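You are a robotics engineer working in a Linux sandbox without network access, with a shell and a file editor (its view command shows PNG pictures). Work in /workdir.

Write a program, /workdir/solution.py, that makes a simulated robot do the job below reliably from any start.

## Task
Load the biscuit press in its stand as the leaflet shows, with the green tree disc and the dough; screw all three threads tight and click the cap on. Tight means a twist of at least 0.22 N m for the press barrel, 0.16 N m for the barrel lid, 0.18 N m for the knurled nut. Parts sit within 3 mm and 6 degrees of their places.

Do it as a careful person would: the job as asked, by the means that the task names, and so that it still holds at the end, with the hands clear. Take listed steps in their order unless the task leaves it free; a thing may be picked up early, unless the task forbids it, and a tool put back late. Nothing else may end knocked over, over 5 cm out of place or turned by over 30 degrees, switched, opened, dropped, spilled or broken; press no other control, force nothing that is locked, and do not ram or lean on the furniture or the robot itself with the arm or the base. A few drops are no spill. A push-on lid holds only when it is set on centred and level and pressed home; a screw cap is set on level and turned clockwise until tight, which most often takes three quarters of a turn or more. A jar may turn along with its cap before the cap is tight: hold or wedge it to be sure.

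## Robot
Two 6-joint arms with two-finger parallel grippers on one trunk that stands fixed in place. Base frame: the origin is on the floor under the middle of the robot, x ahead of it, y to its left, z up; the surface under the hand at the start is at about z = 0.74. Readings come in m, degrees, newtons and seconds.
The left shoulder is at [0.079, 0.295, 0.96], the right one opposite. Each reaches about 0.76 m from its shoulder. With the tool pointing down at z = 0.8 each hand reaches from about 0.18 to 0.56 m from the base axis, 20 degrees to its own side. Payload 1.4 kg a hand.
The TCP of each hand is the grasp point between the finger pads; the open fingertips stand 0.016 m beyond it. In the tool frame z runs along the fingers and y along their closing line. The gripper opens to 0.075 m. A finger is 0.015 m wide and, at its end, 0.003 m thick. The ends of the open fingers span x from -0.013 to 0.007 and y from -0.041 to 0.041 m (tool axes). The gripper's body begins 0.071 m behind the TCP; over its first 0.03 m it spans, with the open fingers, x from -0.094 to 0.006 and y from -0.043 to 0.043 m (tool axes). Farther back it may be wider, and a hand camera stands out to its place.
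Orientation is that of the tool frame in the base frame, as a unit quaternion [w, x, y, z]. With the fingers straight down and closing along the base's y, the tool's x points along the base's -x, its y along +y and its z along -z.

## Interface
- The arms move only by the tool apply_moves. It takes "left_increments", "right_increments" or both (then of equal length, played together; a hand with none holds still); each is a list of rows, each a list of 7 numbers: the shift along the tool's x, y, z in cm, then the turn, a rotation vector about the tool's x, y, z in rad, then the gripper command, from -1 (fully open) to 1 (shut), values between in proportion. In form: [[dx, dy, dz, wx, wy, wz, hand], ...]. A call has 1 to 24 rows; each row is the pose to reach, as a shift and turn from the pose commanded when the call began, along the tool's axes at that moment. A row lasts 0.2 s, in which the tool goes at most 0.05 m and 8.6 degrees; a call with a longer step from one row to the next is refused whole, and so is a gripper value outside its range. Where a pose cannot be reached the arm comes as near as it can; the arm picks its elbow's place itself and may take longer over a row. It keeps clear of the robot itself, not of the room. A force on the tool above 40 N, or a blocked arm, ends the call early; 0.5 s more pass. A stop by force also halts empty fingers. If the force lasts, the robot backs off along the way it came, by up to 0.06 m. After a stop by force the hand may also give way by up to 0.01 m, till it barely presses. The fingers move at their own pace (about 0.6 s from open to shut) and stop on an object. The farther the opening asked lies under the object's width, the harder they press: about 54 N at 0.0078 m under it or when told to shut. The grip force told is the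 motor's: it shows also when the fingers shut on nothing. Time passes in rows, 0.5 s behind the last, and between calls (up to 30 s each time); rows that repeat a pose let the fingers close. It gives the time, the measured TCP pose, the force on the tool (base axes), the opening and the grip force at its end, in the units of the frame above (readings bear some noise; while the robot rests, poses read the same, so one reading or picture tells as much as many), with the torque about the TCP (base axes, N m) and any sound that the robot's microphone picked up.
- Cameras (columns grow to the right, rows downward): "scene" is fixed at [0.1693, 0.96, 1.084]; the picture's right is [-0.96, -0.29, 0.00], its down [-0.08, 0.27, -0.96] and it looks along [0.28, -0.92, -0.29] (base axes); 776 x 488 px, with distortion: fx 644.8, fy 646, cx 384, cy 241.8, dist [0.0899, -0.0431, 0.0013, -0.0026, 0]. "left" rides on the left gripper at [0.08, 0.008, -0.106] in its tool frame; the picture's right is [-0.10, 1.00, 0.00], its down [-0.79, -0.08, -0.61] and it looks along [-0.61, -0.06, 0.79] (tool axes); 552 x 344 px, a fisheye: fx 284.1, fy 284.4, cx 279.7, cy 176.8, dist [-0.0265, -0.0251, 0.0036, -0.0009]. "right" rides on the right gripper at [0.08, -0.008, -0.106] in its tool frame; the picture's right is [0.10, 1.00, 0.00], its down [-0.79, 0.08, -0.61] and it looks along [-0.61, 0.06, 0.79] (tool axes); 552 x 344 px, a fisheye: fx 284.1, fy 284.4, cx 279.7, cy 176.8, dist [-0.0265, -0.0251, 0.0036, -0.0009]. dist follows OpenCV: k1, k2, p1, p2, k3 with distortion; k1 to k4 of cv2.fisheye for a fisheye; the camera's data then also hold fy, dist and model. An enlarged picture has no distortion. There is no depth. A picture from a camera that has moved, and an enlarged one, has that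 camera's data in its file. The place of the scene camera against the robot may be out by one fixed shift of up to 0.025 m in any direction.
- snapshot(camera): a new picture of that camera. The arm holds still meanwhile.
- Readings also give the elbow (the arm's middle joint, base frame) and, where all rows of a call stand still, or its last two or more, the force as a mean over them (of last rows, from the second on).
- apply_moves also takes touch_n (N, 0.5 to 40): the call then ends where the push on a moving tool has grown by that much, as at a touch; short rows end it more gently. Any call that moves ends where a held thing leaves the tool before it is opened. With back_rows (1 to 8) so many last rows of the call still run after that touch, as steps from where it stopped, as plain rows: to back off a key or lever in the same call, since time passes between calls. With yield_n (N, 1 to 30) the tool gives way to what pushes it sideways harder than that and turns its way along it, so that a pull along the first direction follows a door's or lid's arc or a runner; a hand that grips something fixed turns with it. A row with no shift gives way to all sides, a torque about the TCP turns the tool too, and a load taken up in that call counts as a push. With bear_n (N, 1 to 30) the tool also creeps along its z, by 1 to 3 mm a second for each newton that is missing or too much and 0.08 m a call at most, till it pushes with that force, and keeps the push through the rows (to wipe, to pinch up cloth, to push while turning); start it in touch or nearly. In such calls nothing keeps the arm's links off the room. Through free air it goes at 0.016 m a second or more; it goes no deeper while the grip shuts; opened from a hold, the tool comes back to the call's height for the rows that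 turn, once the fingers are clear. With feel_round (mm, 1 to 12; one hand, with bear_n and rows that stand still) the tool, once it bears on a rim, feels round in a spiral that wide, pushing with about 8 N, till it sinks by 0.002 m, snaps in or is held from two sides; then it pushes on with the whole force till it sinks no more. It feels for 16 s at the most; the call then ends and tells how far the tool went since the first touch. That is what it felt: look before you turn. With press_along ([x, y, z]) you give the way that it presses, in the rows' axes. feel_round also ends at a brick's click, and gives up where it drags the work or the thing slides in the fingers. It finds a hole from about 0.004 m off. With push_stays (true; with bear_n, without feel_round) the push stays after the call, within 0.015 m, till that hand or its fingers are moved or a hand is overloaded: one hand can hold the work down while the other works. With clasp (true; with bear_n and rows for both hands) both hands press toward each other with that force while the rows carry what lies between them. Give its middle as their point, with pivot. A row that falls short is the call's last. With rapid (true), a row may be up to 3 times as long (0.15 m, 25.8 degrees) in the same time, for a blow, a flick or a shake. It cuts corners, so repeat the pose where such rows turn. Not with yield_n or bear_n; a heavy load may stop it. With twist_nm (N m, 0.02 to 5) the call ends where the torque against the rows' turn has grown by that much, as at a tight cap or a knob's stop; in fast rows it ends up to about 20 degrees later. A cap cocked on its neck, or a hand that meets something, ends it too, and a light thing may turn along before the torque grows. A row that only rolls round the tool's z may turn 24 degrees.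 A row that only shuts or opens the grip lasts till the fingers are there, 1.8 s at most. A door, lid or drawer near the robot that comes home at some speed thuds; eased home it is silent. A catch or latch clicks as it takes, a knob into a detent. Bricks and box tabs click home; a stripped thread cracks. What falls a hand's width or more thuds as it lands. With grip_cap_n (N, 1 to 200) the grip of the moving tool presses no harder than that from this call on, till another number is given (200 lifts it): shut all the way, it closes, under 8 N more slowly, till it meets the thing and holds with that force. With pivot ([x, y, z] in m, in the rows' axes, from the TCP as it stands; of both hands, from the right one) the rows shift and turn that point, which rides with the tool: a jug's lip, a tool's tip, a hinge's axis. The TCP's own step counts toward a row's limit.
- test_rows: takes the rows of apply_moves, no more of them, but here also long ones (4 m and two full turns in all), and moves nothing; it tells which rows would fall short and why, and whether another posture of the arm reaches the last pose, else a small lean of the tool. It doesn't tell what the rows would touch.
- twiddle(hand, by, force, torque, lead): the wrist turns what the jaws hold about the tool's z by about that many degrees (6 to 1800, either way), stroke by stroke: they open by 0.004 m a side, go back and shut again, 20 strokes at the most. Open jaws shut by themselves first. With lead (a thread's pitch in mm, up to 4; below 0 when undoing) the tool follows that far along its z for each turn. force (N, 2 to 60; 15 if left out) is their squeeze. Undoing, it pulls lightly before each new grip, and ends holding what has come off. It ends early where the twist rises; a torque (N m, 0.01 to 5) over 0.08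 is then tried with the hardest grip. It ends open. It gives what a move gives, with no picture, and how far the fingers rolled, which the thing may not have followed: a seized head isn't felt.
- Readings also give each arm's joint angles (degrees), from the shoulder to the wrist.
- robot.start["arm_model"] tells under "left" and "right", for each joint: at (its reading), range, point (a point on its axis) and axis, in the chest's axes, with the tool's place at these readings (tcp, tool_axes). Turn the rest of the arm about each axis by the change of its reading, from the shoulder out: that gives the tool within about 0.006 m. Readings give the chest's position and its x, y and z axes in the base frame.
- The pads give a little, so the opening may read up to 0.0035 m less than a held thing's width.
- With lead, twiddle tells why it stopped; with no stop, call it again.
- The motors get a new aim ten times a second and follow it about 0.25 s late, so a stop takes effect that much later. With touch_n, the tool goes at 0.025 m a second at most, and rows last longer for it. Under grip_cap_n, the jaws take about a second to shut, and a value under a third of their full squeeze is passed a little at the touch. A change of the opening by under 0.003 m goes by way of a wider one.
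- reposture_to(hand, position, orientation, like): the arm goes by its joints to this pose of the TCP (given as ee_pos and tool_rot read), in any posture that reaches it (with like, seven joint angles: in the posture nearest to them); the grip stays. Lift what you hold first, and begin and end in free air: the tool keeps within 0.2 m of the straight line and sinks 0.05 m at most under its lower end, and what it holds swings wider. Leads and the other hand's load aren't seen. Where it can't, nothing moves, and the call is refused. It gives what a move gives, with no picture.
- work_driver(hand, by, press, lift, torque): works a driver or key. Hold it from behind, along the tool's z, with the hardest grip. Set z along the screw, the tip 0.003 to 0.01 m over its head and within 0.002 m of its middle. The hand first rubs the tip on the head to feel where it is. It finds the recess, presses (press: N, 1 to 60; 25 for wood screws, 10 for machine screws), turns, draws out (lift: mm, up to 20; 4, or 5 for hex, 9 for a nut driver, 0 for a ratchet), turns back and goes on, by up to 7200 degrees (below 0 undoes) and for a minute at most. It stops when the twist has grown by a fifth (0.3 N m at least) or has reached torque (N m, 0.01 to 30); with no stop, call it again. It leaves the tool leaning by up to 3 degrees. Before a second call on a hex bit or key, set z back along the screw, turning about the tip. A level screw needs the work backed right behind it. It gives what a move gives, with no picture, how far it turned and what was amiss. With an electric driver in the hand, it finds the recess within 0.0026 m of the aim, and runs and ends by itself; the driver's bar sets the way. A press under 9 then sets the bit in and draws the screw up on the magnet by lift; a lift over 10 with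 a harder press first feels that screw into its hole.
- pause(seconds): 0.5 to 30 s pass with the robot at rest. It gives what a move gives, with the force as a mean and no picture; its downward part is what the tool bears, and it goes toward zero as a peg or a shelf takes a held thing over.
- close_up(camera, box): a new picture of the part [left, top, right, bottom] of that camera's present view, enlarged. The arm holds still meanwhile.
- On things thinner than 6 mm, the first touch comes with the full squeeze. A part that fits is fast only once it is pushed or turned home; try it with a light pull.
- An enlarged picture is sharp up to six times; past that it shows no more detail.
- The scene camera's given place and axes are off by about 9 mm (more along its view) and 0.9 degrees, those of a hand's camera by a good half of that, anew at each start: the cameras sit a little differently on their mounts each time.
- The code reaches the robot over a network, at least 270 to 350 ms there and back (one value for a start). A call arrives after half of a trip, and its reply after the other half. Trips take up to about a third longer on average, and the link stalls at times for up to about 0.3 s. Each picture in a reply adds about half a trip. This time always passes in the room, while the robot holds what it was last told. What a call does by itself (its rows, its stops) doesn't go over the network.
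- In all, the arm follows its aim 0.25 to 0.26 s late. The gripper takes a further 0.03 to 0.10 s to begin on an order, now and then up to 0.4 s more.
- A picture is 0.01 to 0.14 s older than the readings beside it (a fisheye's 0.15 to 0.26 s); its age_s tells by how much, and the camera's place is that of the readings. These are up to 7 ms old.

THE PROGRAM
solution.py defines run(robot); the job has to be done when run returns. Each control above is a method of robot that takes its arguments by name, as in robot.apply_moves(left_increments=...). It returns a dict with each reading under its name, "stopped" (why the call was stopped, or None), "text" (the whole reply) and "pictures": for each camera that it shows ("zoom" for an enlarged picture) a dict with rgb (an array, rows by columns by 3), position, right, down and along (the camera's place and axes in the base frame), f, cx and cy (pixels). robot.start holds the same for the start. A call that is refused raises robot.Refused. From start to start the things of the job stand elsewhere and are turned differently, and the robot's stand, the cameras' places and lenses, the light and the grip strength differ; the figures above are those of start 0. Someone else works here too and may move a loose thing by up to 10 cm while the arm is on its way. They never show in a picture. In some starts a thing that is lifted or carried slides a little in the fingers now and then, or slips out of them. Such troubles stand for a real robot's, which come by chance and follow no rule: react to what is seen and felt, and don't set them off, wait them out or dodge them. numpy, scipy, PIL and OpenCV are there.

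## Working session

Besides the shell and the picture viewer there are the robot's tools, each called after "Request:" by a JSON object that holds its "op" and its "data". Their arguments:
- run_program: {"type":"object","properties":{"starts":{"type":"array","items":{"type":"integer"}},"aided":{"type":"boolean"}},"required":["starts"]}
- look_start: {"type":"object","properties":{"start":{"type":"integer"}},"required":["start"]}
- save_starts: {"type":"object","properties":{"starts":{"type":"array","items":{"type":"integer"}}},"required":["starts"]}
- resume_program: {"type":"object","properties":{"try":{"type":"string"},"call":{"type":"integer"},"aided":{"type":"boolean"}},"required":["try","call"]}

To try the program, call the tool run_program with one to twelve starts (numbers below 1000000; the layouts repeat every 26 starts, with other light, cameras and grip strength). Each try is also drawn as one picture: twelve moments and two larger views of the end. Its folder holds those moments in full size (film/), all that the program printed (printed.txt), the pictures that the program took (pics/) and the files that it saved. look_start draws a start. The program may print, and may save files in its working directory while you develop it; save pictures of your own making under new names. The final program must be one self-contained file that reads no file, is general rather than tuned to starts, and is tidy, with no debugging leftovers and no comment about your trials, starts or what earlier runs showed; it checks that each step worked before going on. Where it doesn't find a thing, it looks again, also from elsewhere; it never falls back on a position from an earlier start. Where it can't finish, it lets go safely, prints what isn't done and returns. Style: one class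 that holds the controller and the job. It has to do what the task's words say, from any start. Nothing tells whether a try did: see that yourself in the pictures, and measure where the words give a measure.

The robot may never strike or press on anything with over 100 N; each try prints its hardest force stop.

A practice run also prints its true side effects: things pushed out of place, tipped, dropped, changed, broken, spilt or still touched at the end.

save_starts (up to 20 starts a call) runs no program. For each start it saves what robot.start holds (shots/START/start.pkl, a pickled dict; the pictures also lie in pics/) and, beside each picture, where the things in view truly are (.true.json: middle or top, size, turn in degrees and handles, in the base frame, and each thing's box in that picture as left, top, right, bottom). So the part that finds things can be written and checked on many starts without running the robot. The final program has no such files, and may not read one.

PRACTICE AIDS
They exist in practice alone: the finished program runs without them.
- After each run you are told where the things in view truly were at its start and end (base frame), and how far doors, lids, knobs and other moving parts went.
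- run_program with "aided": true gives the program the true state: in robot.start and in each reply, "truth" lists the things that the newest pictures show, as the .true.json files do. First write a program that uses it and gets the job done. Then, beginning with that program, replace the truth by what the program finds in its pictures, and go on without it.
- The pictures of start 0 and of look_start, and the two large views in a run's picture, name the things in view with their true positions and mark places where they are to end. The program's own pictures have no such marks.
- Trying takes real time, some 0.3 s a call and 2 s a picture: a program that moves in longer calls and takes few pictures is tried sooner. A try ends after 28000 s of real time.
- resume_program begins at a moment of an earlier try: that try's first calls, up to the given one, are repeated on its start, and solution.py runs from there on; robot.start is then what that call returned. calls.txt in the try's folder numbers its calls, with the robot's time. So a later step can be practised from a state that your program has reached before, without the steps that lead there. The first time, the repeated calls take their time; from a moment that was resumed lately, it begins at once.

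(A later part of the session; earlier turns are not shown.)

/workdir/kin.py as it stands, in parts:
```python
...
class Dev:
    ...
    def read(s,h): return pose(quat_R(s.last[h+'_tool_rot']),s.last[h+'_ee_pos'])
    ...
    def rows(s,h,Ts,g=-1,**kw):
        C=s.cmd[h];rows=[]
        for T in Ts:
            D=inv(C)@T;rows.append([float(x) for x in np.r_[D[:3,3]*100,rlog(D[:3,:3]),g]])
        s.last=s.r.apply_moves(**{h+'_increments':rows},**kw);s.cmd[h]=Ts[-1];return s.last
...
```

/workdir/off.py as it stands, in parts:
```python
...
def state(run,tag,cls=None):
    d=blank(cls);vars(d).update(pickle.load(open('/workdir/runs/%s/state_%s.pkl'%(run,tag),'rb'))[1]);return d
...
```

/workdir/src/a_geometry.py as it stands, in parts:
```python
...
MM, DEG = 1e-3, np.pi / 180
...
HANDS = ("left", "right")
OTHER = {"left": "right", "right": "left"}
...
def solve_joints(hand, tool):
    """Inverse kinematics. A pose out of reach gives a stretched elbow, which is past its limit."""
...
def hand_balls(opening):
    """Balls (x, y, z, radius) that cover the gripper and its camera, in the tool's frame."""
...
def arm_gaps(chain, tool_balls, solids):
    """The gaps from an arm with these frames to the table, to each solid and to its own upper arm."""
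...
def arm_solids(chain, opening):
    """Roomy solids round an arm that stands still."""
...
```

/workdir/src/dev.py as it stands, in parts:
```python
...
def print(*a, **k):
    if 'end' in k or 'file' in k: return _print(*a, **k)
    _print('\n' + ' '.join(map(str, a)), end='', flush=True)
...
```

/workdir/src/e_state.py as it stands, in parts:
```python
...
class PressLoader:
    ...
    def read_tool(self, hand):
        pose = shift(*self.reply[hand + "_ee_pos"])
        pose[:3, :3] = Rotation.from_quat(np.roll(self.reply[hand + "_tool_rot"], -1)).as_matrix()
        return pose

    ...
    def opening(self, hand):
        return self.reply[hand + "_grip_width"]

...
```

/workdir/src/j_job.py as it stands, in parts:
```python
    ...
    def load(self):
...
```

```bash
cd /workdir && cp -r src old/src_0115; for s in 246 219 222 210 231 211 229 238 209 224; do echo "# $s"; grep -a "^XX\|^>> bar\|not seen\|Trying" runs/051_start$s/log.txt | sed 's/ \+/ /g; s/>> bar foot//; s/stand \[[^]]*\] [^ ]* TRUE \[[^]]*\]/T/; s/ 0 \[[^]]*\]//; s/\.0//g; s/\[[^],]*\] lean [^ ]*//' | tr '\n' '|' | cut -c1-420; echo; done; ./lz 051 | grep -a "{\|FAIL" | grep -av "^cap.*snap} => \[[^]]*\] {The press" | sed 's/{#[0-9]* wide \(l\|r\)[a-z]* [a-z ]*}/w/g' | cut -c1-230
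```

```text
# 246
>> barrel foot  yaw -0.4 T 100 35|XX off by 18|Trying again: no grip on the bar can bring it to its place.|  yaw 109.2 T 144 35|  yaw 127.3 T 162 35|  yaw 90.6 T 125 35 s2.6|

# 219
>> barrel foot  yaw -0.1 T -75 89|XX off by -17|  yaw 74.4 T 163 89|  yaw 75 T 164 89|  yaw 90.9 T 180 89|

# 222
>> barrel foot  yaw 0.4 T 15 79|XX off by -30|Trying again: the bar is not where it was.|  yaw 60.9 T 140 79|  yaw 61.5 T 140 79|  yaw 93.4 T 173 79|

# 210
>> barrel foot  yaw 0.8 T 48 11|XX off by -30|  yaw 61.3 T 73 11|  yaw 62.6 T 74 11|  yaw 91 T 102 11|

# 231
>> barrel foot  yaw 0.1 T 151 6|XX off by -36|  yaw 55.7 T 62 6|  yaw 56.5 T 63 6|  yaw 90.2 T 97 6|

# 211
>> barrel foot  yaw 0.1 T -100 -90|  yaw 91 T 1 -90|  yaw 90.9 T 0 -91|XX before [-91, -105, -89, -1, -72]|  yaw 89.2 T -1 -91|  yaw 102.1 T 12 -91|XX before [-91, -100, -77, 12, -60]|  yaw 102 T 12 -91|  yaw 92.7 T 2 -91|XX after [-91, -105, -86, 2, -70]|

# 229
>> barrel foot  yaw -0.2 T -166 -97|  yaw 90.3 T -7 -98|  yaw 90.1 T -8 -98 s2.6|XX before [-98, -169, 161, -9, 64]|  yaw 89.1 T -9 -98|  yaw 101.5 T 4 -98|XX before [-98, -164, 174, 4, 77]|  yaw 101.4 T 4 -98|  yaw 92.7 T -5 -98|XX after [-98, -169, 165, -5, 68]|

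# 238
>> barrel foot  yaw 0.3 T -10 48|  yaw 90.3 T 138 48|  yaw 89.2 T 137 48 s3.4|XX before [48, -13, 31, 135, -105]|  yaw 87.6 T 135 48|  yaw 101.9 T 149 48|XX before [48, -8, 45, 149, -91]|  yaw 101.3 T 149 48|  yaw 93.1 T 141 48|XX after [48, -13, 37, 141, -99]|Trying again: the cap is not where it was.|

# 209
>> barrel foot  yaw 0.1 T -64 67|  yaw 91 T 158 67|Trying again: the nut is not where it was.|  yaw 88.4 T 155 67|

# 224
>> barrel foot  yaw 0.2 T 19 46|  yaw 90.9 T 137 46|  yaw 89.1 T 135 46|

nut@478: P r c2.5 p48 miss#484r {Trying again: the nut is not where it was.} w P r c2.5 p48 L[-0.2 0.1 0.7] L[-0.2 -0.3 0.6] => [-0.5 -0.8 118.2] tw .22 .26 .32 .36 .33 .35 .69 .01 => [-0.5 -0.1 127.3]
barrel@139: P r c0.0 p50 miss#158l miss#162l miss#166l FAIL[-0. 0.7 3.8] grip[-0.8, 0.1, -3.9, -0.4, -4.2, 0.2] miss#171l miss#175l miss#181l miss#187l miss#192l FAIL[1.1 0.8 4.1] grip[-0.3, 0.1, -4.1, -0.6, -6.1, 0.3] miss#197l m
lid@362: P l c0.8 p52 L[0.4 0.4 0.6] L[-0.3 -0.1 -0.4] tw .13 .19 .28 .22 .22 .33 .56 -.03 => [0.2 0.3 103.6] {XX off by -30}
nut@514: P r c2.4 p48 L[0.1 -0.3 -0.3] L[-0.8 -0.9 0.2] => [-0.4 -0.1 118.4] {DOES NOT SIT} => [-0.1 0.2 118. ] tw .18 .30 .34 .34 .46 .65 .00 => [0.3 -0.1 127.3]
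nut@446: P r c2.2 p48 L[1.2 -0.2 0.9] L[0.5 0.4 0.2] => [0.1 -0.6 118.3] miss#553l tw .20 .24 .28 .39 .34 .44 .69 -.01 => [-0. 0. 127.2] {XX before [-91.0, -105.0, -89.0, -1.0, -72.0]} => [0. -0.5 118.2] {DOES NOT SIT} => [0.2 -0.
lid@292: P r c0.6 p52 L[0.9 -1.1 0.5] L[-0.1 0.2 0.3] tw .10 .09 .24 .27 .38 .31 .39 .57 -.01 => [-0. 0.8 103.8] {XX off by -17}
nut@454: P l c2.2 p48 L[0.3 0.1 -0.8] L[0.2 -0.2 0.2] => [-0.5 0. 118.4] {DOES NOT SIT} => [0.1 -0.3 118.3] tw .11 .25 .31 .37 .40 .58 -.01 => [-0.1 0.2 127.4]
bar@398: P r c3.8 p48 FAIL[-0.8 -3.2 -2.5] L[0.1 -1.7 -0.5] L[0.2 -0.1 -0.5] => [-0.3 0.2 118.1]
lid@277: P l c0.7 p52 L[-0.4 -0.3 0.8] L[0.4 0. -0.2] tw .26 .25 .25 .28 .30 .30 .61 .09 => [0.5 -0.2 102.9] {XX off by -30}
bar@402: P l c11.9 p51 VIA miss#410l {Trying again: the bar is not where it was.} w P r c19.9 p35 VIA D r c7.4 p0 w P l c4.1 p51 L[-0.3 -0.6 -0.3] L[0. 0.8 -1. ] => [0.8 -0.4 117.8]
nut@496: P l c2.1 p48 L[1. -0.1 1.5] L[-0.7 0.6 -0.2] => [-0.6 -0.4 118.2] {DOES NOT SIT} => [0.1 -0.1 118.2] tw .23 .19 .31 .36 .37 .42 .44 .49 .03 => [0.3 -0.1 127. ]
nut@484: P r c2.4 p48 L[-1. -0.7 1.4] L[-0.1 0.3 0.4] => [0.3 -0.4 118.3] tw .21 .27 .36 .37 .48 .51 -.04 => [-0.1 0.1 127.4] {XX before [-98.0, -169.0, 161.0, -9.0, 64.0]} => [0.3 -0.3 118.5] {DOES NOT SIT} => [0.4 -0.1 118.2] {X
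ring@68: D l c9.0 p20 w P l c8.6 p15 VIA P l c2.8 p35 L[-0.7 -0.1 0.9] => [0.7 0. 14. ]
barrel@174: P r c0.0 p50 L[-0.3 -2.6 0.6] {#199 right hand out of reach, approached as far as the arm can: row 1 (row 1: the arm would meet the other arm} {#201 right hand out of reach, approached as far as the arm can: row 1 (row
lid@327: P l c0.9 p52 L[0.5 0.7 2.1] L[-0.6 -0.4 1. ] tw .16 .21 .35 .26 .31 .30 .51 -.06 => [0.1 0.4 103.6] {XX off by -36}
nut@487: P r c2.1 p48 L[-1.1 -1.5 -0.7] miss#526l miss#529l L[0.5 -0.2 0.1] {#588 right hand out of reach, approached as far as the arm can: row 5 (row 5: the arm would meet the other arm} miss#595l => [0.1 0.4 118.2] {DOES NOT SI
barrel@123: P l c0.0 p50 L[-1.7 -0.3 0.7] {#180 left hand out of reach, approached as far as the arm can: row 9 (row 9: the arm would meet the other arm;} {#181 left hand out of reach, approached as far as the arm can: row 7 (row 
nut@452: D r c7.8 p50 w P r c2.9 p51 L[-0.1 0.5 2.2] L[0.2 0.4 -0. ] => [0.6 0. 118.1] miss#604l tw .24 .32 .36 .39 .49 .54 -.02 => [0.1 0.1 127.4] {XX before [48.0, -13.0, 31.0, 135.0, -105.0]} => [-0.3 0.4 118.2] {DOES NOT SIT} 
lid@287: P r c0.6 p52 L[0.5 -0.7 -0.7] L[0.2 -0.1 1.3] tw .13 .26 .19 .25 .26 .31 .28 .50 .63 -.01 => [0.1 0.2 103.1] {XX off by 18}
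bar@401: D r c9.4 p60 w D r c8.9 p40 w D r c8.4 p30 w D r c8.2 p30 w D r c8.2 p20 w D r c8.0 p20 {Trying again: no grip on the bar can bring it to its place.} w w w w miss#526l w w w w w w w w w w w w w w P l c4.6 p48 L[-0. 1.5 1.
nut@609: P r c2.5 p48 FAIL[-1.5 -3.5 -6.5] L[0.2 0.3 -1.9] miss#666l L[0.5 0.8 -0.2] => [-0.7 0. 118.3] {DOES NOT SIT} => [0.7 0.1 118.3] tw .12 .29 .31 .41 .55 .05 => [0.2 0. 127.2]
ring@68: w P r c2.8 p35 L[-1. -0.8 -0.6] => [-0.3 -0. 13.7]
bar@423: D r c9.7 p60 w D r c8.9 p40 w D r c8.4 p30 w P r c7.4 p35 VIA P l c3.6 p51 L[-0.4 -0.6 1.6] L[-0.2 -0.1 0. ] => [-0.3 -0.1 118.1]
nut@546: P r c2.5 p48 L[-0.8 0.6 -1.7] L[-0.2 -0.7 0. ] miss#666r => [-0.6 0.6 118.3] {DOES NOT SIT} miss#689r => [0.5 -0.1 118.2] miss#699l tw .24 .23 .26 .34 .39 .58 -.02 => [-0.1 -0. 127.2]
```

```bash
cd /workdir && export OMP_NUM_THREADS=1 OPENBLAS_NUM_THREADS=1 && cat > q.py <<'EOF'
from off import *
for r in ('051_start231','051_start272','051_start246'):
    last=None
    for f in sorted(glob.glob('runs/%s/d/0*.pkl'%r)):
        t=pickle.load(open(f,'rb'))['truth'].get('bar')
        if t and t['centre'][2]>.85 and t['centre'][2]<.87 and t['yaw']!=last: last=t['yaw'];print(f[-7:-4],int(last),end='; ')
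    print()
import re
for r in ('051_start231','051_start238'):
    d=state(r,'cap');L=open('runs/%s/log.txt'%r).read();ns=[int(x) for x in re.findall(r'#(\d+) \S+ \S+ hand out of reach',L)];print(ns)
    for z in pickle.load(open('runs/%s/rows.pkl'%r,'rb')):
        if z['n'] in ns[:2]+ns[-3:]:
            d.reply=z['reply'];h=z['hand'];q={s:solve_joints(s,d.read_tool(s)) for s in HANDS};o=OTHER[h]
            g=[arm_gaps(F(h,q[h]),hand_balls(d.opening(h)),arm_solids(F(o,q[o]),d.opening(o)))[1:7] for F in (d.true_frames,frames)]
            print(z['n'],h,(q[h]/DEG).round(),(q[o]/DEG).round(),(g[0]*1e3).round(),(g[1]*1e3).round())
EOF
python3 q.py | sed 's/\. */ /g; s/ \+/ /g'; grep -a -m1 "out of reach" runs/051_start231/log.txt | cut -c1-400;  grep -a -A70 ">> bar.*yaw 90" runs/051_start231/log.txt | grep -a -v "^ *#[0-9]*[lr] " | sed 's/ \+/ /g; s/\[ /[/g' | cut -c1-100 | head -16
```

```text
486 62; 580 63; 615 97; 624 77; 641 61; 690 62; 
545 126; 612 124; 636 122; 688 126; 710 125; 
608 144; 710 145; 721 168; 731 166; 748 162; 772 125; 783 126; 796 124; 
[199, 201, 588]
199 right [ 65 45 83 22 134 62 ] [-11 -24 143 42 52 -63 ] [156 129 97 17 29 117 ] [140 113 85 -3 31 107 ]
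201 right [ 65 46 83 24 134 62 ] [-11 -24 143 42 52 -63 ] [155 133 98 20 25 117 ] [141 117 86 -1 27 107 ]
588 right [ 67 39 70 45 134 65 ] [ 34 -39 106 69 94 3 ] [118 174 115 32 -9 111 ] [ 88 162 104 17 -32 88 ]
[180, 181, 187, 192, 193, 194, 201]
180 left [ 40 39 94 20 136 57 ] [ 30 7 121 15 73 -16 ] [347 128 64 12 26 113 ] [326 109 38 -15 16 92 ]
181 left [ 40 39 94 20 136 57 ] [ 30 7 121 15 73 -16 ] [347 129 66 13 25 114 ] [326 110 39 -14 15 92 ]
193 left [ 40 39 94 20 136 57 ] [ 30 7 121 15 72 -16 ] [346 128 64 12 24 112 ] [325 109 38 -16 14 91 ]
194 left [ 40 39 95 19 136 57 ] [ 30 7 121 15 72 -16 ] [348 130 68 14 22 114 ] [326 112 41 -13 13 93 ]
201 left [ 40 38 96 18 135 55 ] [ 30 7 121 15 72 -16 ] [347 130 67 13 22 113 ] [326 112 41 -15 13 92 ]
   #199 apply_moves right hand out of reach, approached as far as the arm can: row 1 (row 1: the arm would meet the other arm; short by 0.008 m and 1.0 degrees) 
>> bar foot [-0.4 0.2 118.6] lean 0.5 yaw 90.2 stand [386.4 120.7] -173.6 TRUE [0. 0. 118.5] 97.0 0 
 #623 apply_moves stopped in row 23 (right hand): the torque grew by the amount asked; the commanded
 #623 turn 88 dz 0.2 twist -0.02 w 30.0 top 127.7 pad [-0.3 -0.2 138.2] [0.1, -0.6, 2.9]
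 #625 turn 1 dz -2.7 twist 0.15 w 30.0 top 127.3 pad [-2.3 -0.8 135.4] [-0.1, -0.8, 4.3]
 #626 turn 2 dz -0.0 twist 0.22 w 30.0 top 127.3 pad [-3.3 -0.2 135.4] [-0.8, -1.8, 5.4]
 #627 turn 2 dz -0.1 twist 0.25 w 30.0 top 127.3 pad [-3.4 -0.5 135.3] [0.0, -2.6, 5.0]
 #628 turn 2 dz 0.0 twist 0.34 w 30.0 top 127.3 pad [-3.5 -0.5 135.4] [0.9, -2.0, 5.8]
 #629 turn 2 dz 0.2 twist 0.28 w 30.0 top 127.3 pad [-3.4 -0.5 135.6] [0.3, -1.8, 4.2]
 #630 turn 3 dz -0.1 twist 0.27 w 30.0 top 127.3 pad [-3.4 -0.2 135.5] [-0.2, -3.1, 4.5]
 #631 turn 1 dz -0.1 twist 0.29 w 30.0 top 127.3 pad [-3.5 -0.2 135.4] [1.4, -2.7, 5.1]
 #632 turn 2 dz -0.2 twist 0.35 w 30.0 top 127.3 pad [-3.7 -0. 135.2] [-0.3, -3.5, 4.9]
 #633 turn 2 dz 0.1 twist 0.28 w 30.0 top 127.3 pad [-3.4 -0.2 135.2] [0.9, -1.9, 4.2]
 #634 turn 2 dz 0.2 twist 0.29 w 30.0 top 127.3 pad [-3.4 -0.3 135.5] [0.7, -1.8, 4.1]
 #635 turn 2 dz -0.3 twist 0.34 w 30.0 top 127.3 pad [-3.4 -0.2 135.2] [0.7, -2.5, 4.2]
 #636 turn 2 dz 0.3 twist 0.45 w 30.0 top 127.3 pad [-3.2 0. 135.4] [0.2, -2.9, 3.3]
 #637 turn -0 dz 4.0 twist -0.05 w 30.0 top 127.3 pad [-1.3 -1.8 139.5] [0.5, 2.9, 0.5]
```

```bash
cd /workdir && export OMP_NUM_THREADS=1 OPENBLAS_NUM_THREADS=1 && cat > c64.py <<'EOF'
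"""relative thread angles (barrel-ring, lid-barrel, nut-lid, bar-stand) after each step"""
import glob,pickle,sys,re
for r in sorted((r for p in sys.argv[1:] for r in glob.glob('runs/%s*'%p)),key=lambda r:int(r.split('start')[1])%26):
    c={m[0]:int(m[1]) for m in re.findall(r'checkpoint (\w+) call (\d+)',open(r+'/log.txt').read())}
    if 'cap' not in c: continue
    fs=sorted(glob.glob(r+'/d/0*.pkl'))
    def at(n): return pickle.load(open([f for f in fs if int(f[-8:-4])<=n][-1],'rb'))['truth']
    def rel(n,a,b): t=at(n);return int(t[a]['yaw']-t[b]['yaw'])%360
    s=int(r.split('start')[1])
    print(s%26,s,'B',*[rel(c[k],'barrel','ring') for k in('dough','bar','cap')],'L',*[rel(c[k],'lid','barrel') for k in('bar','cap')],'N',rel(c['cap'],'nut','lid'),'bar',rel(c['cap'],'bar','stand')%180-90)
EOF
python3 c64.py 051 049 042_start101 045 046 047
```

```text
0 156 B 141 139 139 L 89 88 N 84 bar -1
1 209 B 291 289 288 L 1 0 N 237 bar -3
2 210 B 99 97 96 L 307 307 N 240 bar 0
3 211 B 113 109 108 L 16 19 N 16 bar 3
3 159 B 112 109 108 L 10 10 N 23 bar 0
4 238 B 64 63 62 L 44 50 N 224 bar 3
5 161 B 293 289 288 L 120 120 N 128 bar -1
6 188 B 113 111 110 L 21 21 N 274 bar -1
7 163 B 284 281 280 L 66 66 N 87 bar -2
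8 164 B 277 274 273 L 160 159 N 64 bar -2
9 87 B 106 105 104 L 122 123 N 191 bar 0
10 166 B 115 113 112 L 185 186 N 264 bar 0
11 219 B 78 77 77 L 185 185 N 321 bar 0
11 167 B 80 78 77 L 177 177 N 337 bar 1
12 272 B 306 305 304 L 205 205 N 179 bar 0
12 246 B 306 303 304 L 206 206 N 180 bar -1
12 220 B 306 304 303 L 205 206 N 180 bar 27
12 194 B 5 3 2 L 208 209 N 182 bar 8
13 221 B 62 61 61 L 153 152 N 225 bar 1
14 222 B 358 357 356 L 27 27 N 38 bar 0
14 196 B 358 358 357 L 20 20 N 65 bar 0
15 93 B 173 170 169 L 215 215 N 43 bar 0
16 224 B 215 214 213 L 233 233 N 245 bar -3
17 199 B 83 82 81 L 34 34 N 198 bar 0
18 200 B 352 350 350 L 229 229 N 27 bar 1
19 201 B 44 44 43 L 305 305 N 170 bar 0
20 202 B 53 52 51 L 332 332 N 100 bar 1
21 229 B 54 51 51 L 331 334 N 263 bar 3
21 203 B 53 51 51 L 332 332 N 268 bar -1
22 204 B 98 95 94 L 284 284 N 200 bar 1
23 231 B 267 266 266 L 352 352 N 120 bar -35
23 101 B 272 270 269 L 357 357 N 128 bar 2
24 154 B 115 115 114 L 76 76 N 209 bar 1
25 129 B 271 270 269 L 253 253 N 146 bar -1
```

```bash
cd /workdir; wc -l src/*.py; cat build.sh; cat src/j_job.py
```

```text
   255 src/a_geometry.py
   127 src/b_shapes.py
   180 src/c_edges.py
   153 src/d_colours.py
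   111 src/dev.py
   205 src/e_state.py
   101 src/f_seeing.py
   162 src/g_finding.py
   146 src/h_moving.py
   244 src/i_handling.py
   366 src/j_job.py
  2050 total
#!/bin/sh
# build.sh        -> dev build (src/[a-z]_*.py + src/dev.py + exp.py);  build.sh final -> final program
cd /workdir
if [ "$1" = final ]; then cat src/[a-z]_*.py > solution.py; else cat src/[a-z]_*.py src/dev.py ${1:-exp.py} > solution.py; fi
python3 -m py_compile solution.py
    # ------------------------------------------------------------------- putting parts in place

    def watch(self, hand, point, elevation=25):
        """Sets a hand's camera to see a point from the side while the other hand works there."""
        views = self.viewpoints(hand, point, [0.3, 0.36, 0.42, 0.48], [8, 18, 28, 40, 55], self.mounted())
        working = heading(self.pose(OTHER[hand])[:, Z])
        cost = (np.cos(views.azimuth - working) ** 2 + np.abs(views.elevation - elevation * DEG) + views.blocked
                + 4 * np.abs(views.distance - 0.37) + self.random.uniform(0, 0.2, len(views.joints)))
        return any(self.travel(hand, views.joints[k]) for k in np.argsort(cost)[:3])

    def height(self, name):
        return self.pose(name)[Z, 3] - self.pose("stand")[Z, 3]

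    def above(self, gate, height, name):
        """The pose of a held part on the axis of a gate, this high above the table. It is upright, but where
        there is room and the arm would be stretched, it tips a little."""
        axis, stand, hold = self.pose(gate.guide), self.pose("stand"), self.value[name]
        point = apply(axis, [0, 0, (height - self.height(gate.guide)) / axis[Z, Z]])
        room = height > gate.mouth + 0.02 or (name in ("bar", "nut") and gate.guide == "plunger")
        tools = (shift(*point) @ turn(Z, heading(stand[:, X]) + PARTS[name].yaw) @ inv(hold)
                 @ PAD @ turn(Y, -np.arange(9 if room else 1) * DEG) @ inv(PAD))
        return tools[np.minimum(self.joints_for(self.parent[name], tools)[:, 2], 48 * DEG).argmax()] @ hold

    def inspect(self, name, guide, hands):
        """Looks at a part and its guide, and counts the cameras that saw both."""
        count = 0
        for hand in hands:
            names = list(dict.fromkeys(["stand", guide, name]))
            seen = self.look(hand, names, self.pose(name)[:3, 3], 0.09)
            count += name in seen and len(seen) > 1
        return count

    def lowest(self, name):
        """How low a held part may go before the fingertips come near the rim of what takes it."""
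        tips = apply(inv(self.value[name]), np.array([[FINGER_FRONT, 0, FINGER[-1, 0]]]) * MM)
        rim = PARTS[name].gates[0]
        return 0 if rim.guide == "plunger" else rim.mouth + {"dough": 4, "disc": 0}.get(name, 2) * MM - tips[0, Z]

    def align(self, name, gate, aside):
        """Lines a held part up just above a gate, but for an offset."""
        hand, rounds = self.parent[name], 0
        # Seen along the fingers, the squeezed dough is out of shape.
        cameras = [OTHER[hand]] if name == "dough" else [hand, OTHER[hand]]
        for tried in range(8):
            if self.inspect(name, gate.guide, cameras) < (1 if tried else len(cameras)):
                self.loosen(name, SLIDE)
                self.loosen("stand", doubts(15, 0, 0, 4) * (tried - rounds))
                self.watch(OTHER[hand], self.pose(name)[:3, 3])
                self.look(OTHER[hand], ["stand"], self.middle("stand"), 0.17)
                continue
            goal = shift(*aside, 0) @ self.above(gate, max(gate.mouth + 3 * MM, self.lowest(name)), name)
            if self.off(name, goal) < (1 + 0.2 * rounds) * MM or rounds > 3:
                return
            if not self.settle(hand, name, goal):
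                self.glide(hand, rise(8 * MM) @ self.pose(hand), 4 * MM)
                self.loosen(name, 2 * SLIDE)
                continue
            rounds += 1
        raise RuntimeError(f"the {name} was not seen over its place")

    def lower(self, name, gate):
        """Lowers a held part through a gate, bit by bit, rubbing round where it catches; true if it ends
        deep enough and on the axis."""
        hand, end = self.parent[name], max(gate.end, self.lowest(name))
        hold = inv(self.above(gate, self.height(name), name)) @ self.pose(hand)
        angles, radii = np.arange(14) * np.pi / 4, np.r_[0, 0.5, [1] * 10, 0.5, 0]
        for height in steps(self.height(name), end, 0.012):
            if not self.glide(hand, self.above(gate, height, name) @ hold, 4 * MM):
                return False
            if self.height(name) > height + 2.5 * MM:
                rub = shift(*1.4 * MM * radii * [np.cos(angles), np.sin(angles)], -MM)
                tool = self.above(gate, self.height(name), name) @ hold
                self.drive(hand, self.joints_for(hand, rub @ tool), push=1.2 * radii)
            if self.height(name) > height + 3 * MM:
                return False
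        if name == "disc":
            # Let go off the middle, it would tip on the ring's chamfer and jam.
            self.inspect(name, gate.guide, HANDS)
        return self.off(name, self.above(gate, end, name), 0) < {"disc": 1.8, "dough": 4}.get(name, 2.8) * MM

    def insert(self, name):
        hand, gates = self.parent[name], PARTS[name].gates
        self.go(hand, self.above(gates[0], gates[0].mouth + 0.025, name) @ inv(self.value[name]))
        self.watch(OTHER[hand], self.pose(name)[:3, 3] - [0, 0, 0.02])
        self.loosen(name, SLIDE)
        self.snapped = False
        for gate in gates:
            for tried in range(4):
                self.align(name, gate, self.random.normal(0, 0.4 * MM * tried, 2))
                if self.lower(name, gate):
                    break
                self.glide(hand, rise(gate.mouth + 9 * MM - self.height(name)) @ self.pose(hand), 6 * MM)
                self.loosen(name, SLIDE / 2)
                self.loosen((hand, "play"), np.full(6, BACKLASH))
            else:
                raise RuntimeError(f"the {name} catches on the {gate.guide}")

    def orbit(self, hand, tool, angles, lead=0):
        """Joint readings that swing the tool from a pose round the press, sinking with a thread."""
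        axis = shift(*self.pose("stand")[:3, 3])
        return self.joints_for(hand, rise(angles / (2 * np.pi) * lead) @ axis @ turn(Z, angles) @ inv(axis) @ tool)

    def swing_room(self, hand, tool, opening):
        """The least and the greatest angle by which the tool can swing from a pose round the press."""
        angles = np.arange(-100, 101, 5) * DEG
        joints = self.orbit(hand, tool, angles)
        gaps = self.gaps(hand, joints, opening, self.obstacles(hand, self.mounted()[1:])).min(-1)
        shut = angles[(joint_room(joints) < 3 * DEG) | (gaps < 0.012) | (np.abs(np.cos(joints[:, 4])) > 0.72)]
        free = (angles > shut[shut < 0].max(initial=-np.pi)) & (angles < shut[shut > 0].min(initial=np.pi))
        free &= joints[:, 2] > min(STRETCHED, joints[free, 2].max() - 14 * DEG)
        return angles[free].min(), angles[free].max()

    def swung(self, hand, tool):
        return wrap(heading(self.pose(hand)[:, Y]) - heading(tool[:, Y]))

    def twist(self, hand):
        """The torque that resists a clockwise turn round the press."""
        lever = (self.pose(hand) - self.pose("stand"))[:3, 3]
        return self.reply[hand + "_ft_torque"][Z] + np.cross(lever, self.reply[hand + "_force"])[Z]

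    def regrip(self, hand, tool, angle, width):
        """Lets go of a part on the press, swings back a little higher up and grips it again."""
        self.set_jaws(hand, width + 0.014)
        start = self.swung(hand, tool)
        swing = eased(np.r_[start, steps(start, angle, 7.3 * DEG)][:, None])[:, 0]
        heights = np.r_[2, 6, [9] * len(swing), 7.5, 5, 3, 1.4, 0.4, 0] * MM
        path = self.orbit(hand, rise(heights) @ tool, np.r_[start, start, swing, [angle] * 6])
        self.drive(hand, path, 0.4)
        self.settle(hand, hand, self.true_frames(hand, path[-1])[6], 3.2 * MM, 1)
        self.set_jaws(hand, 0)
        if abs(self.opening(hand) - width + MM) > 5 * MM:
            raise RuntimeError("the fingers lost their hold on the press")

    def square(self, name):
        """Turns the bar back by its hub, should it have been turned on its seat."""
        spec, grips = PARTS[name], self.grips(name, True)
        for _ in range(4):
            if self.sits(name, spec.seat):
                return
            pose = self.pose(name)
            angle = wrap(heading(self.pose("stand")[:, X]) + spec.yaw - heading(pose[:, X]), spec.period)
            cost = self.rate_grips(name, pose, grips, 0) + self.rate_grips(name, pose @ turn(Z, angle), grips, 0)
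            plan = self.choose(pose, grips, cost, cost)
            if name not in self.things or plan.cost == np.inf:
                break
            self.attach(name, "stand", np.zeros(6))
            self.grip(name, plan)
            self.drive(plan.hand, self.orbit(plan.hand, self.pose(plan.hand), steps(0, angle, 2 * DEG)))
            self.let_go(plan.hand)
        print(f"The {name} is not seen to point the right way.")
        self.assume(name, rise(spec.seat) @ turn(Z, spec.yaw), doubts(1, 1.5, 1, 5), "stand")

    def screw(self, name):
        """Turns a part clockwise, stroke by stroke, until it is down and the twist is ample."""
        hand, spec = self.parent[name], PARTS[name]
        azimuth, pitch = heading(self.pose(hand)[:, Z]), np.pi - lean(self.pose(hand))
        height, width, left = spec.grip + MM, spec.width, (spec.gates[-1].end - spec.seat) / spec.lead * 2 * np.pi
        tool, idle, push, down, clamps = self.pose(hand), [0.1], 5, False, ["bar"] * (name == "nut")
        self.assume(name, rise(spec.gates[-1].end), doubts(0.7, 0.7, 1), "stand")
        for stroke in range(40):
            if stroke and name == "lid":
                pitch, height, width = 59 * DEG, -MM, 54.7 * MM  # its neck would slip, its rim does not
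            if stroke:
                tool = shift(*self.pose("stand")[:3, 3]) @ grip_pose(azimuth, pitch, self.height(name) + height)
            if clamps and left < 100 * DEG:
                self.let_go(hand)
                self.square(clamps.pop())
                self.park(OTHER[hand])
                self.go(hand, backed_off(tool))
                self.watch(OTHER[hand], self.middle(name))
                self.glide(hand, rise(4 * MM) @ tool)
            end, start = self.swing_room(hand, tool, width + 0.014)
            if stroke:
                self.regrip(hand, tool, min(start, (start + end) / 2 + 15 * DEG) if down else start, width)
            if not down:
                way = 120 * DEG if left < 100 * DEG else min(120 * DEG, left - 45 * DEG)
                turned, free = self.stroke(hand, name, tool, min(self.swung(hand, tool) - end, way), left, idle)
                left -= turned
                if not free or stroke % 2:
                    self.look(OTHER[hand], ["stand", name], self.middle("barrel"), 0.115)
                down = not free and self.height(name) < spec.seat + 1.5 * MM
            if down and self.swung(hand, tool) - end > min(24 * DEG, (start - end) / 2):
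                if self.tighten(hand, tool, end, np.median(idle), push):
                    return
                push, down = push + 2, False
            if push > 13:
                break
        raise RuntimeError(f"the {name} does not come tight")

    def stroke(self, hand, name, tool, way, left, idle):
        """Turns a part with a light push, slowly where little of its thread is left. Gives the angle and
        whether it turned freely; if so, the twist is added to those of idle turning."""
        spec, start = PARTS[name], self.swung(hand, tool)
        angles = steps(start, start - max(way, 5 * DEG), (4 if left < 100 * DEG else 7.3) * DEG)
        path = self.orbit(hand, rise(-start / (2 * np.pi) * spec.lead) @ tool, angles, spec.lead)
        free = self.drive(hand, path, push=np.minimum(1.5 * np.arange(1, len(path) + 1), 3), twist_nm=0.2)
        turned = start - self.swung(hand, tool)
        if free:
            idle.append(self.twist(hand))
            self.drive(hand, path[[-1, -1]], push=[1, -0.5])
        self.value[name] = self.value[name] @ rise(max(-turned / (2 * np.pi) * spec.lead, spec.seat - self.height(name)))
        self.loosen(name, doubts(0.3, 0.5, 0.5))
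        self.loosen("stand", doubts(0.7, 0, 0, 1 if free else 4))
        return turned, free

    def tighten(self, hand, tool, end, idle, push):
        """Winds the twist up in small steps, well past that of idle turning; false if the part still turns."""
        start = self.swung(hand, tool)
        for count, angle in enumerate(steps(start, max(end, start - 24 * DEG), 2.1 * DEG)):
            pushes = np.minimum(push, [2.5 + 5 * count, 5 + 5 * count])
            self.drive(hand, self.orbit(hand, tool, angle + np.array([DEG, 0])), push=pushes)
            if self.twist(hand) > idle + 0.42:
                break
        tight = self.twist(hand) > idle + 0.32
        back = np.linspace(angle, self.swung(hand, tool), 4)
        self.drive(hand, self.orbit(hand, tool, back[[1, 2, 3, 3]]), push=np.array([1, 0.7, 0.3, -0.1]) * push)
        self.loosen("stand", doubts(1.5, 0, 0, 4))
        return tight

    def steady(self, hand):
        """Grips the rod just above the nut, so that a push on the cap does not squash the dough."""
        azimuth, pitch = grid(np.arange(0, 360, 6) * DEG, np.array([56, 64, 72, 80, 88]) * DEG)
        grips = grip_pose(azimuth, pitch, 0.143)
        tools = self.pose("stand") @ grips
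        cost = self.rate(hand, 0.024, self.obstacles(hand, ["plunger", "nut", "lid"]), [tools, tools @ rise(-0.05)])
        if cost.min() == np.inf:
            return False
        self.set_jaws(hand, 0.024)
        if not self.travel(hand, self.joints_for(hand, tools[cost.argmin()] @ rise(-0.05))):
            return False
        self.look(hand, ["plunger", "lid", "nut"], self.middle("nut"), 0.07)
        self.glide(hand, rise(5 * MM) @ self.pose("stand") @ grips[cost.argmin()])
        self.settle(hand, hand, self.pose("stand") @ grips[cost.argmin()])
        self.glide(hand, rise(-6 * MM) @ self.pose("stand") @ grips[cost.argmin()], 3 * MM)
        self.set_jaws(hand, 0)
        return True

    def click(self, name):
        """Presses a part down ever harder until it snaps on."""
        hand = self.parent[name]
        self.steady(OTHER[hand])
        tool = self.pose(hand)
        for push in range(3, 22, 3):
            tool[Z, 3] = self.pose(hand)[Z, 3]
            self.drive(hand, self.joints_for(hand, np.array([tool] * 3)), push=push - np.arange(3)[::-1])
            if self.snapped:
                break
        self.drive(hand, self.joints_for(hand, np.array([tool] * 3)), push=np.linspace(push, 0, 4)[1:])
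        if not self.snapped:
            raise RuntimeError(f"the {name} did not click")

    def sits(self, name, height):
        """Whether a part is seen on the press at this height. If not, it counts as loose again."""
        place = rise(height) @ turn(Z, PARTS[name].yaw)
        middle = apply(self.pose("stand") @ place, [0, 0, HEIGHT[name] / 2])
        for tried in range(3):
            for hand in HANDS if tried else ():
                self.watch(hand, middle, 25 + 20 * (height < 0.02))
            doubt = doubts(0.8, 1.5, 1.5, 3) * (1 + tried)
            self.assume(name, place, doubt, "stand")
            shots = [self.snap(hand, middle, 0.1) for hand in HANDS]
            for shot, other in product(shots, [other for other in self.mounted() if other != name]):
                self.observe(shot, other)
            if name in MISHAPS:
                self.assume_best(name, [place, *MISHAPS[name]], doubt, shots)
            seen = any([self.observe(shot, name) for shot in shots])
            miss = np.abs(as_step(inv(place) @ self.value[name]))
            if seen and (miss < doubts(4, 2.7, 5, 3.5 if name == "bar" else 180)).all():
                return True
        self.attach(name, None, doubts(1, 1, 1))
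        if not seen:
            self.forget(name)
        return False

    def assume_best(self, name, places, doubt, shots):
        """Puts a part at that one of some places on the stand which best fits the shots."""
        scores = []
        for place in places:
            self.assume(name, place, doubts(1.5, 1, 3), "stand")
            scores.append(sum(self.match(shot, name).score for shot in shots))
        self.assume(name, places[np.argmax(scores)], doubt, "stand")

    def mount(self, name):
        """One attempt to bring a part to its place and make it fast."""
        spec = PARTS[name]
        self.fetch(name)
        hand = self.parent[name]
        self.insert(name)
        if spec.lead:
            self.screw(name)
        if name == "cap":
            self.click(name)
        self.attach(name, "stand", doubts(1, 1.5, 1))
        self.let_go(hand)
        self.withdraw()
        if not self.sits(name, spec.seat):
            if not spec.lead and name != "cap":
                raise RuntimeError(f"the {name} has not settled in its place")
            print(f"The {name} was felt to be fast, but it is not seen in its place.")
            self.assume(name, rise(spec.seat), doubts(1, 1.5, 1), "stand")

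    def withdraw(self):
        """Brings both hands away from the work, the upper one first; a part that is held stays in the hand."""
        for hand in sorted(HANDS, key=lambda side: -self.pose(side)[Z, 3]):
            if self.held(hand):
                self.lift(self.held(hand)[0], 0)
            elif self.arms[hand].jaw > -1:
                self.let_go(hand)

    def take_stock(self, name):
        """Finds how a part lies that was lost over the press, and frees it if it has jammed; true if it fell
        into its place and needs no more work."""
        spec = PARTS[name]
        for _ in range(3):
            if name not in self.known or not self.on_press(name):
                break
            if name not in self.things and self.sits(name, spec.gates[-1].end if spec.lead else spec.seat):
                if not spec.lead and name != "cap":
                    return True
                self.attach(name, None, doubts(1, 1, 1))
            if name != "disc" or name not in self.things or lean(self.pose(name)) < 8 * DEG:
                break
            self.drag(name, self.plan_unjam())
        return False

    def step(self, name):
        """Mounts a part, starting over from wherever it is after a mishap."""
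        self.missed = []
        for _ in range(7):
            try:
                if not self.take_stock(name):
                    self.mount(name)
                return
            except (RuntimeError, ValueError, self.robot.Refused) as trouble:
                if name in self.mounted():
                    raise
                print(f"Trying again: {trouble}.")
                self.retire()
        raise RuntimeError(f"the {name} could not be put in its place")

    def retire(self):
        """Sets down whatever is still held and brings both hands clear."""
        self.withdraw()
        for hand in sorted(HANDS, key=self.held):
            self.put_aside(hand)
            self.park(hand)

    def load(self):
        undone = list(PARTS)
        try:
            self.survey()
            while undone:
                self.step(undone[0])
                undone.pop(0)
        except Exception as trouble:
            print(f"Stopped: {trouble}. Not done: {', '.join(undone)}.")
        else:
            print("The press is loaded, its three threads are tight and the cap has clicked on.")
        try:
            self.retire()
        except Exception as trouble:
            print(f"The hands could not be cleared: {trouble}.")


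def run(robot):
    PressLoader(robot).load()
```

```bash
cd /workdir; cat src/h_moving.py
```

```text
    # --------------------------------------------------------------------------------- moving

    def send(self, hand, aims, **options):
        """Sends the tool through these commanded poses; false if the call was stopped on the way."""
        arm, poses = self.arms[hand], []
        for start, end in zip([arm.command, *aims], aims):
            poses += straight(start, end, 0.045, 8.4 * DEG)
        for first in range(0, len(poses), 24):
            batch = np.array(poses[first:first + 24])
            moves = inv(arm.command) @ batch
            rows = np.c_[100 * moves[:, :3, 3], as_step(moves)[:, 3:], [arm.jaw] * len(batch)]
            self.take_in(self.robot.apply_moves(**{hand + "_increments": rows.round(6).tolist()}, **options))
            self.loosen((hand, "play"), PLAY * np.array([1.2, 0.3, 0.3, 0.3, 1, 1]))
            arm.command = batch[-1]
            stopped = self.reply["stopped"] or "out of reach" in self.reply["text"]
            for side in HANDS if stopped else ():
                self.arms[side].command = self.read_tool(side)
            for name in self.held(hand):
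                if self.opening(hand) < 3 * MM or "left the tool" in self.reply["text"]:
                    self.forget(name)
                    raise RuntimeError(f"the {name} slipped out of the fingers")
            if stopped:
                return False
        return True

    def set_jaws(self, hand, opening, squeeze=200):
        self.arms[hand].jaw = float(np.clip(1 - 2 * opening / FULL_OPENING, -1, 1))
        self.send(hand, [self.arms[hand].command], grip_cap_n=squeeze)

    def drive(self, hand, path, trust=0, push=0, leads=None, **options):
        """Follows a row of joint readings, each joint led by as much as its friction holds it back.
        In free air a share (trust) of the miss at the end is made up for in the moves that follow."""
        arm = self.arms[hand]
        friction = FRICTION + FRICTION_BY_LOAD * np.abs(joint_loads(hand, path, ARM_WEIGHTS))
        if leads is None:
            lead, leads = (solve_joints(hand, arm.command) - arm.joints) / friction[0], []
            for step in np.diff(np.r_[[arm.joints], path], axis=0):
                lead = np.clip(lead + step / (0.05 * DEG), -1, 1)
                leads.append(lead)
        strain = joint_loads(hand, path, [(6, PAD, 1)]) * np.reshape(push, (-1, 1)) / STIFFNESS
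        done = self.send(hand, frames(hand, path + friction * leads + strain)[6], **options)
        if done and np.ptp(path[-8:, 0]) > BACKLASH:
            arm.joints[0] = solve_joints(hand, self.read_tool(hand))[0] - BACKLASH * leads[-1][0]
        miss = as_step(inv(frames(hand, path[-1])[6]) @ frames(hand, arm.joints)[6])
        if done and norm(miss[:3]) < 0.02:
            arm.command = arm.command @ as_pose(miss * np.repeat([trust, min(trust, 0.3)], 3))
        return done

    def glide(self, hand, goal, pace=0.012, **options):
        """Moves the tool straight to a true pose, or as far as it reaches, by about so much each row.
        A stretched arm goes more slowly."""
        elbow = min(self.arms[hand].joints[2], self.joints_for(hand, goal)[2])
        pace = min(pace, np.interp(elbow, [STRETCHED, 65 * DEG], [3 * MM, pace]))
        poses = np.array(straight(self.pose(hand), goal, pace, 5 * pace))
        path = np.r_[[self.arms[hand].joints], self.joints_for(hand, poses)]
        return self.drive(hand, eased(path[path[:, 2] >= min(path[0, 2], 24 * DEG)]), **options)

    def off(self, name, goal, upward=0.55):
        """How far a thing is from a pose, with this weight on its height."""
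        return norm((goal - self.pose(name))[:3, 3] * [1, 1, upward])

    def settle(self, hand, name, goal, within=1.1 * MM, upward=0.55):
        """Lowers the free tool until it, or the thing that it holds, rests at a true pose; false if something
        holds it up. As every joint comes from the same side each time, its friction acts alike and is made up for."""
        arm, tool, heights = self.arms[hand], goal @ inv(self.pose(name)) @ self.pose(hand), []
        high, low = self.joints_for(hand, rise(np.array([6 * MM, 0])) @ tool)
        shares, trusts = np.array([0.5, 1, 1, 0.85, 0.65, 0.45, 0.28, 0.14, 0.05, 0])[:, None], (0.9, 0.6, 0.5, 0.5)
        path = low + shares * np.copysign(np.maximum(np.abs(high - low), 0.2 * DEG), high - low)
        for trust in trusts:
            if self.off(name, goal, upward) < within:
                return True
            path[0] = (arm.joints + path[1]) / 2
            self.drive(hand, path, trust, leads=(2 * shares - 1) * np.sign(high - low))
            heights.append((self.pose(name) - goal)[Z, 3])
        if min(heights) < 1.5 * MM:
            return True
        arm.command = rise(-np.dot(trusts, heights)) @ arm.command
        return False

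    def held(self, hand):
        return [name for name in self.things if self.parent[name] == hand]

    def solids(self, ignore=()):
        known = [name for name in self.things if name not in ignore]
        return [(self.pose(name), solid) for name in known for solid in SOLIDS[name]] + ROBOT_BODY

    def obstacles(self, hand, ignore=()):
        other = self.true_frames(OTHER[hand], self.arms[OTHER[hand]].joints)
        return self.solids([*ignore, *self.held(hand)]) + arm_solids(other, self.opening(OTHER[hand]))

    def gaps(self, hand, joints, opening=FULL_OPENING, solids=None):
        """For each posture, the gaps that the arm and its load leave to the table and the obstacles."""
        balls = hand_balls(opening)
        # The robot keeps its gripper, where it reads it to be, some way off its own body.
        spare = clearance(carried(frames(hand, joints)[6], balls), balls[:, 3] + 0.014 * (balls[:, X] < 0.02), ROBOT_BODY)
        if solids is None:
            # A part that has not been found could stand anywhere.
            solids = self.obstacles(hand) + [(rise(TABLE), post(2000, 0, 135))] * bool(self.missing())
            for name in self.held(hand):
                points = apply(self.value[name], MESHES[name].edges[::14, 0])
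                balls = np.r_[balls, np.c_[points, np.zeros(len(points))]]
        return np.c_[arm_gaps(self.true_frames(hand, joints), balls, solids), spare[:, 1:].min(1)]

    def route(self, hand, stops):
        """Rows of joint readings through some postures, each row short enough for the arm."""
        path = [stops[0]]
        for start, end in zip(stops, stops[1:]):
            tools = frames(hand, np.linspace(start, end, 9))[6]
            rates = 8 * as_step(inv(tools[:-1]) @ tools[1:])
            rows = max(norm(rates[:, :3], axis=1).max() / 0.03, norm(rates[:, 3:], axis=1).max() / (5.8 * DEG),
                       abs(end[1] - start[1]) / (2.5 * DEG) * (max(start[1], end[1]) > 58 * DEG))
            path += list(np.linspace(start, end, int(rows) + 2)[1:])

    def travel(self, hand, goal):
        """Goes through free air to a posture; false if there is no way."""
        start = self.arms[hand].joints
        up, back = np.array([0, -1, 0, 1, 0, 0]) * DEG, np.array([0, -2, 1.3, 0.7, 0, 0]) * DEG
        detours = [[]] + [vias for lift in (6 * up, 6 * back, 14 * up, 14 * back, 26 * up)
                          for vias in ([start + lift], [goal + lift], [start + lift, goal + lift])]
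        detours += [[np.r_[start[0], PARKED[1:]], np.r_[goal[0], PARKED[1:]]]]
        detours += [[(start + goal) / 2 + 12 * back + self.random.normal(0, 20 * DEG, 6)] for _ in range(30)]
        opening, best = self.opening(hand), (np.inf, None)
        ends = self.gaps(hand, np.array([start, goal]), opening)
        for tried, vias in enumerate(detours):
            path = self.route(hand, [start, *(np.clip(via, *JOINT_LIMITS) for via in vias), goal])
            fine = np.linspace(path[:-1], path[1:], 2, endpoint=False, axis=1).reshape(-1, 6)
            gained = np.arange(len(fine))[:, None] * 1.5 * MM
            wanted = np.minimum(np.minimum(ends[0] + gained, ends[1] + gained[::-1]) - 3 * MM, 0.03)
            gaps = self.gaps(hand, fine, opening)
            lack = max((wanted - gaps).max(), 0)
            if (gaps > np.minimum(wanted - 3 * MM, 5 * MM)).all() and lack < best[0]:
                best = lack, path
            if best[0] <= tried * 0.5 * MM:
                break
        return best[1] is not None and self.drive(hand, eased(best[1]), 0.3)

    def go(self, hand, tool):
        joints = self.joints_for(hand, tool)
        if joint_room(joints) < 0 or not self.travel(hand, joints):
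            raise RuntimeError(f"the {hand} hand found no free way")

    def park(self, hand):
        if np.abs(self.arms[hand].joints - PARKED).max() > 3 * DEG:
            self.travel(hand, PARKED)
```

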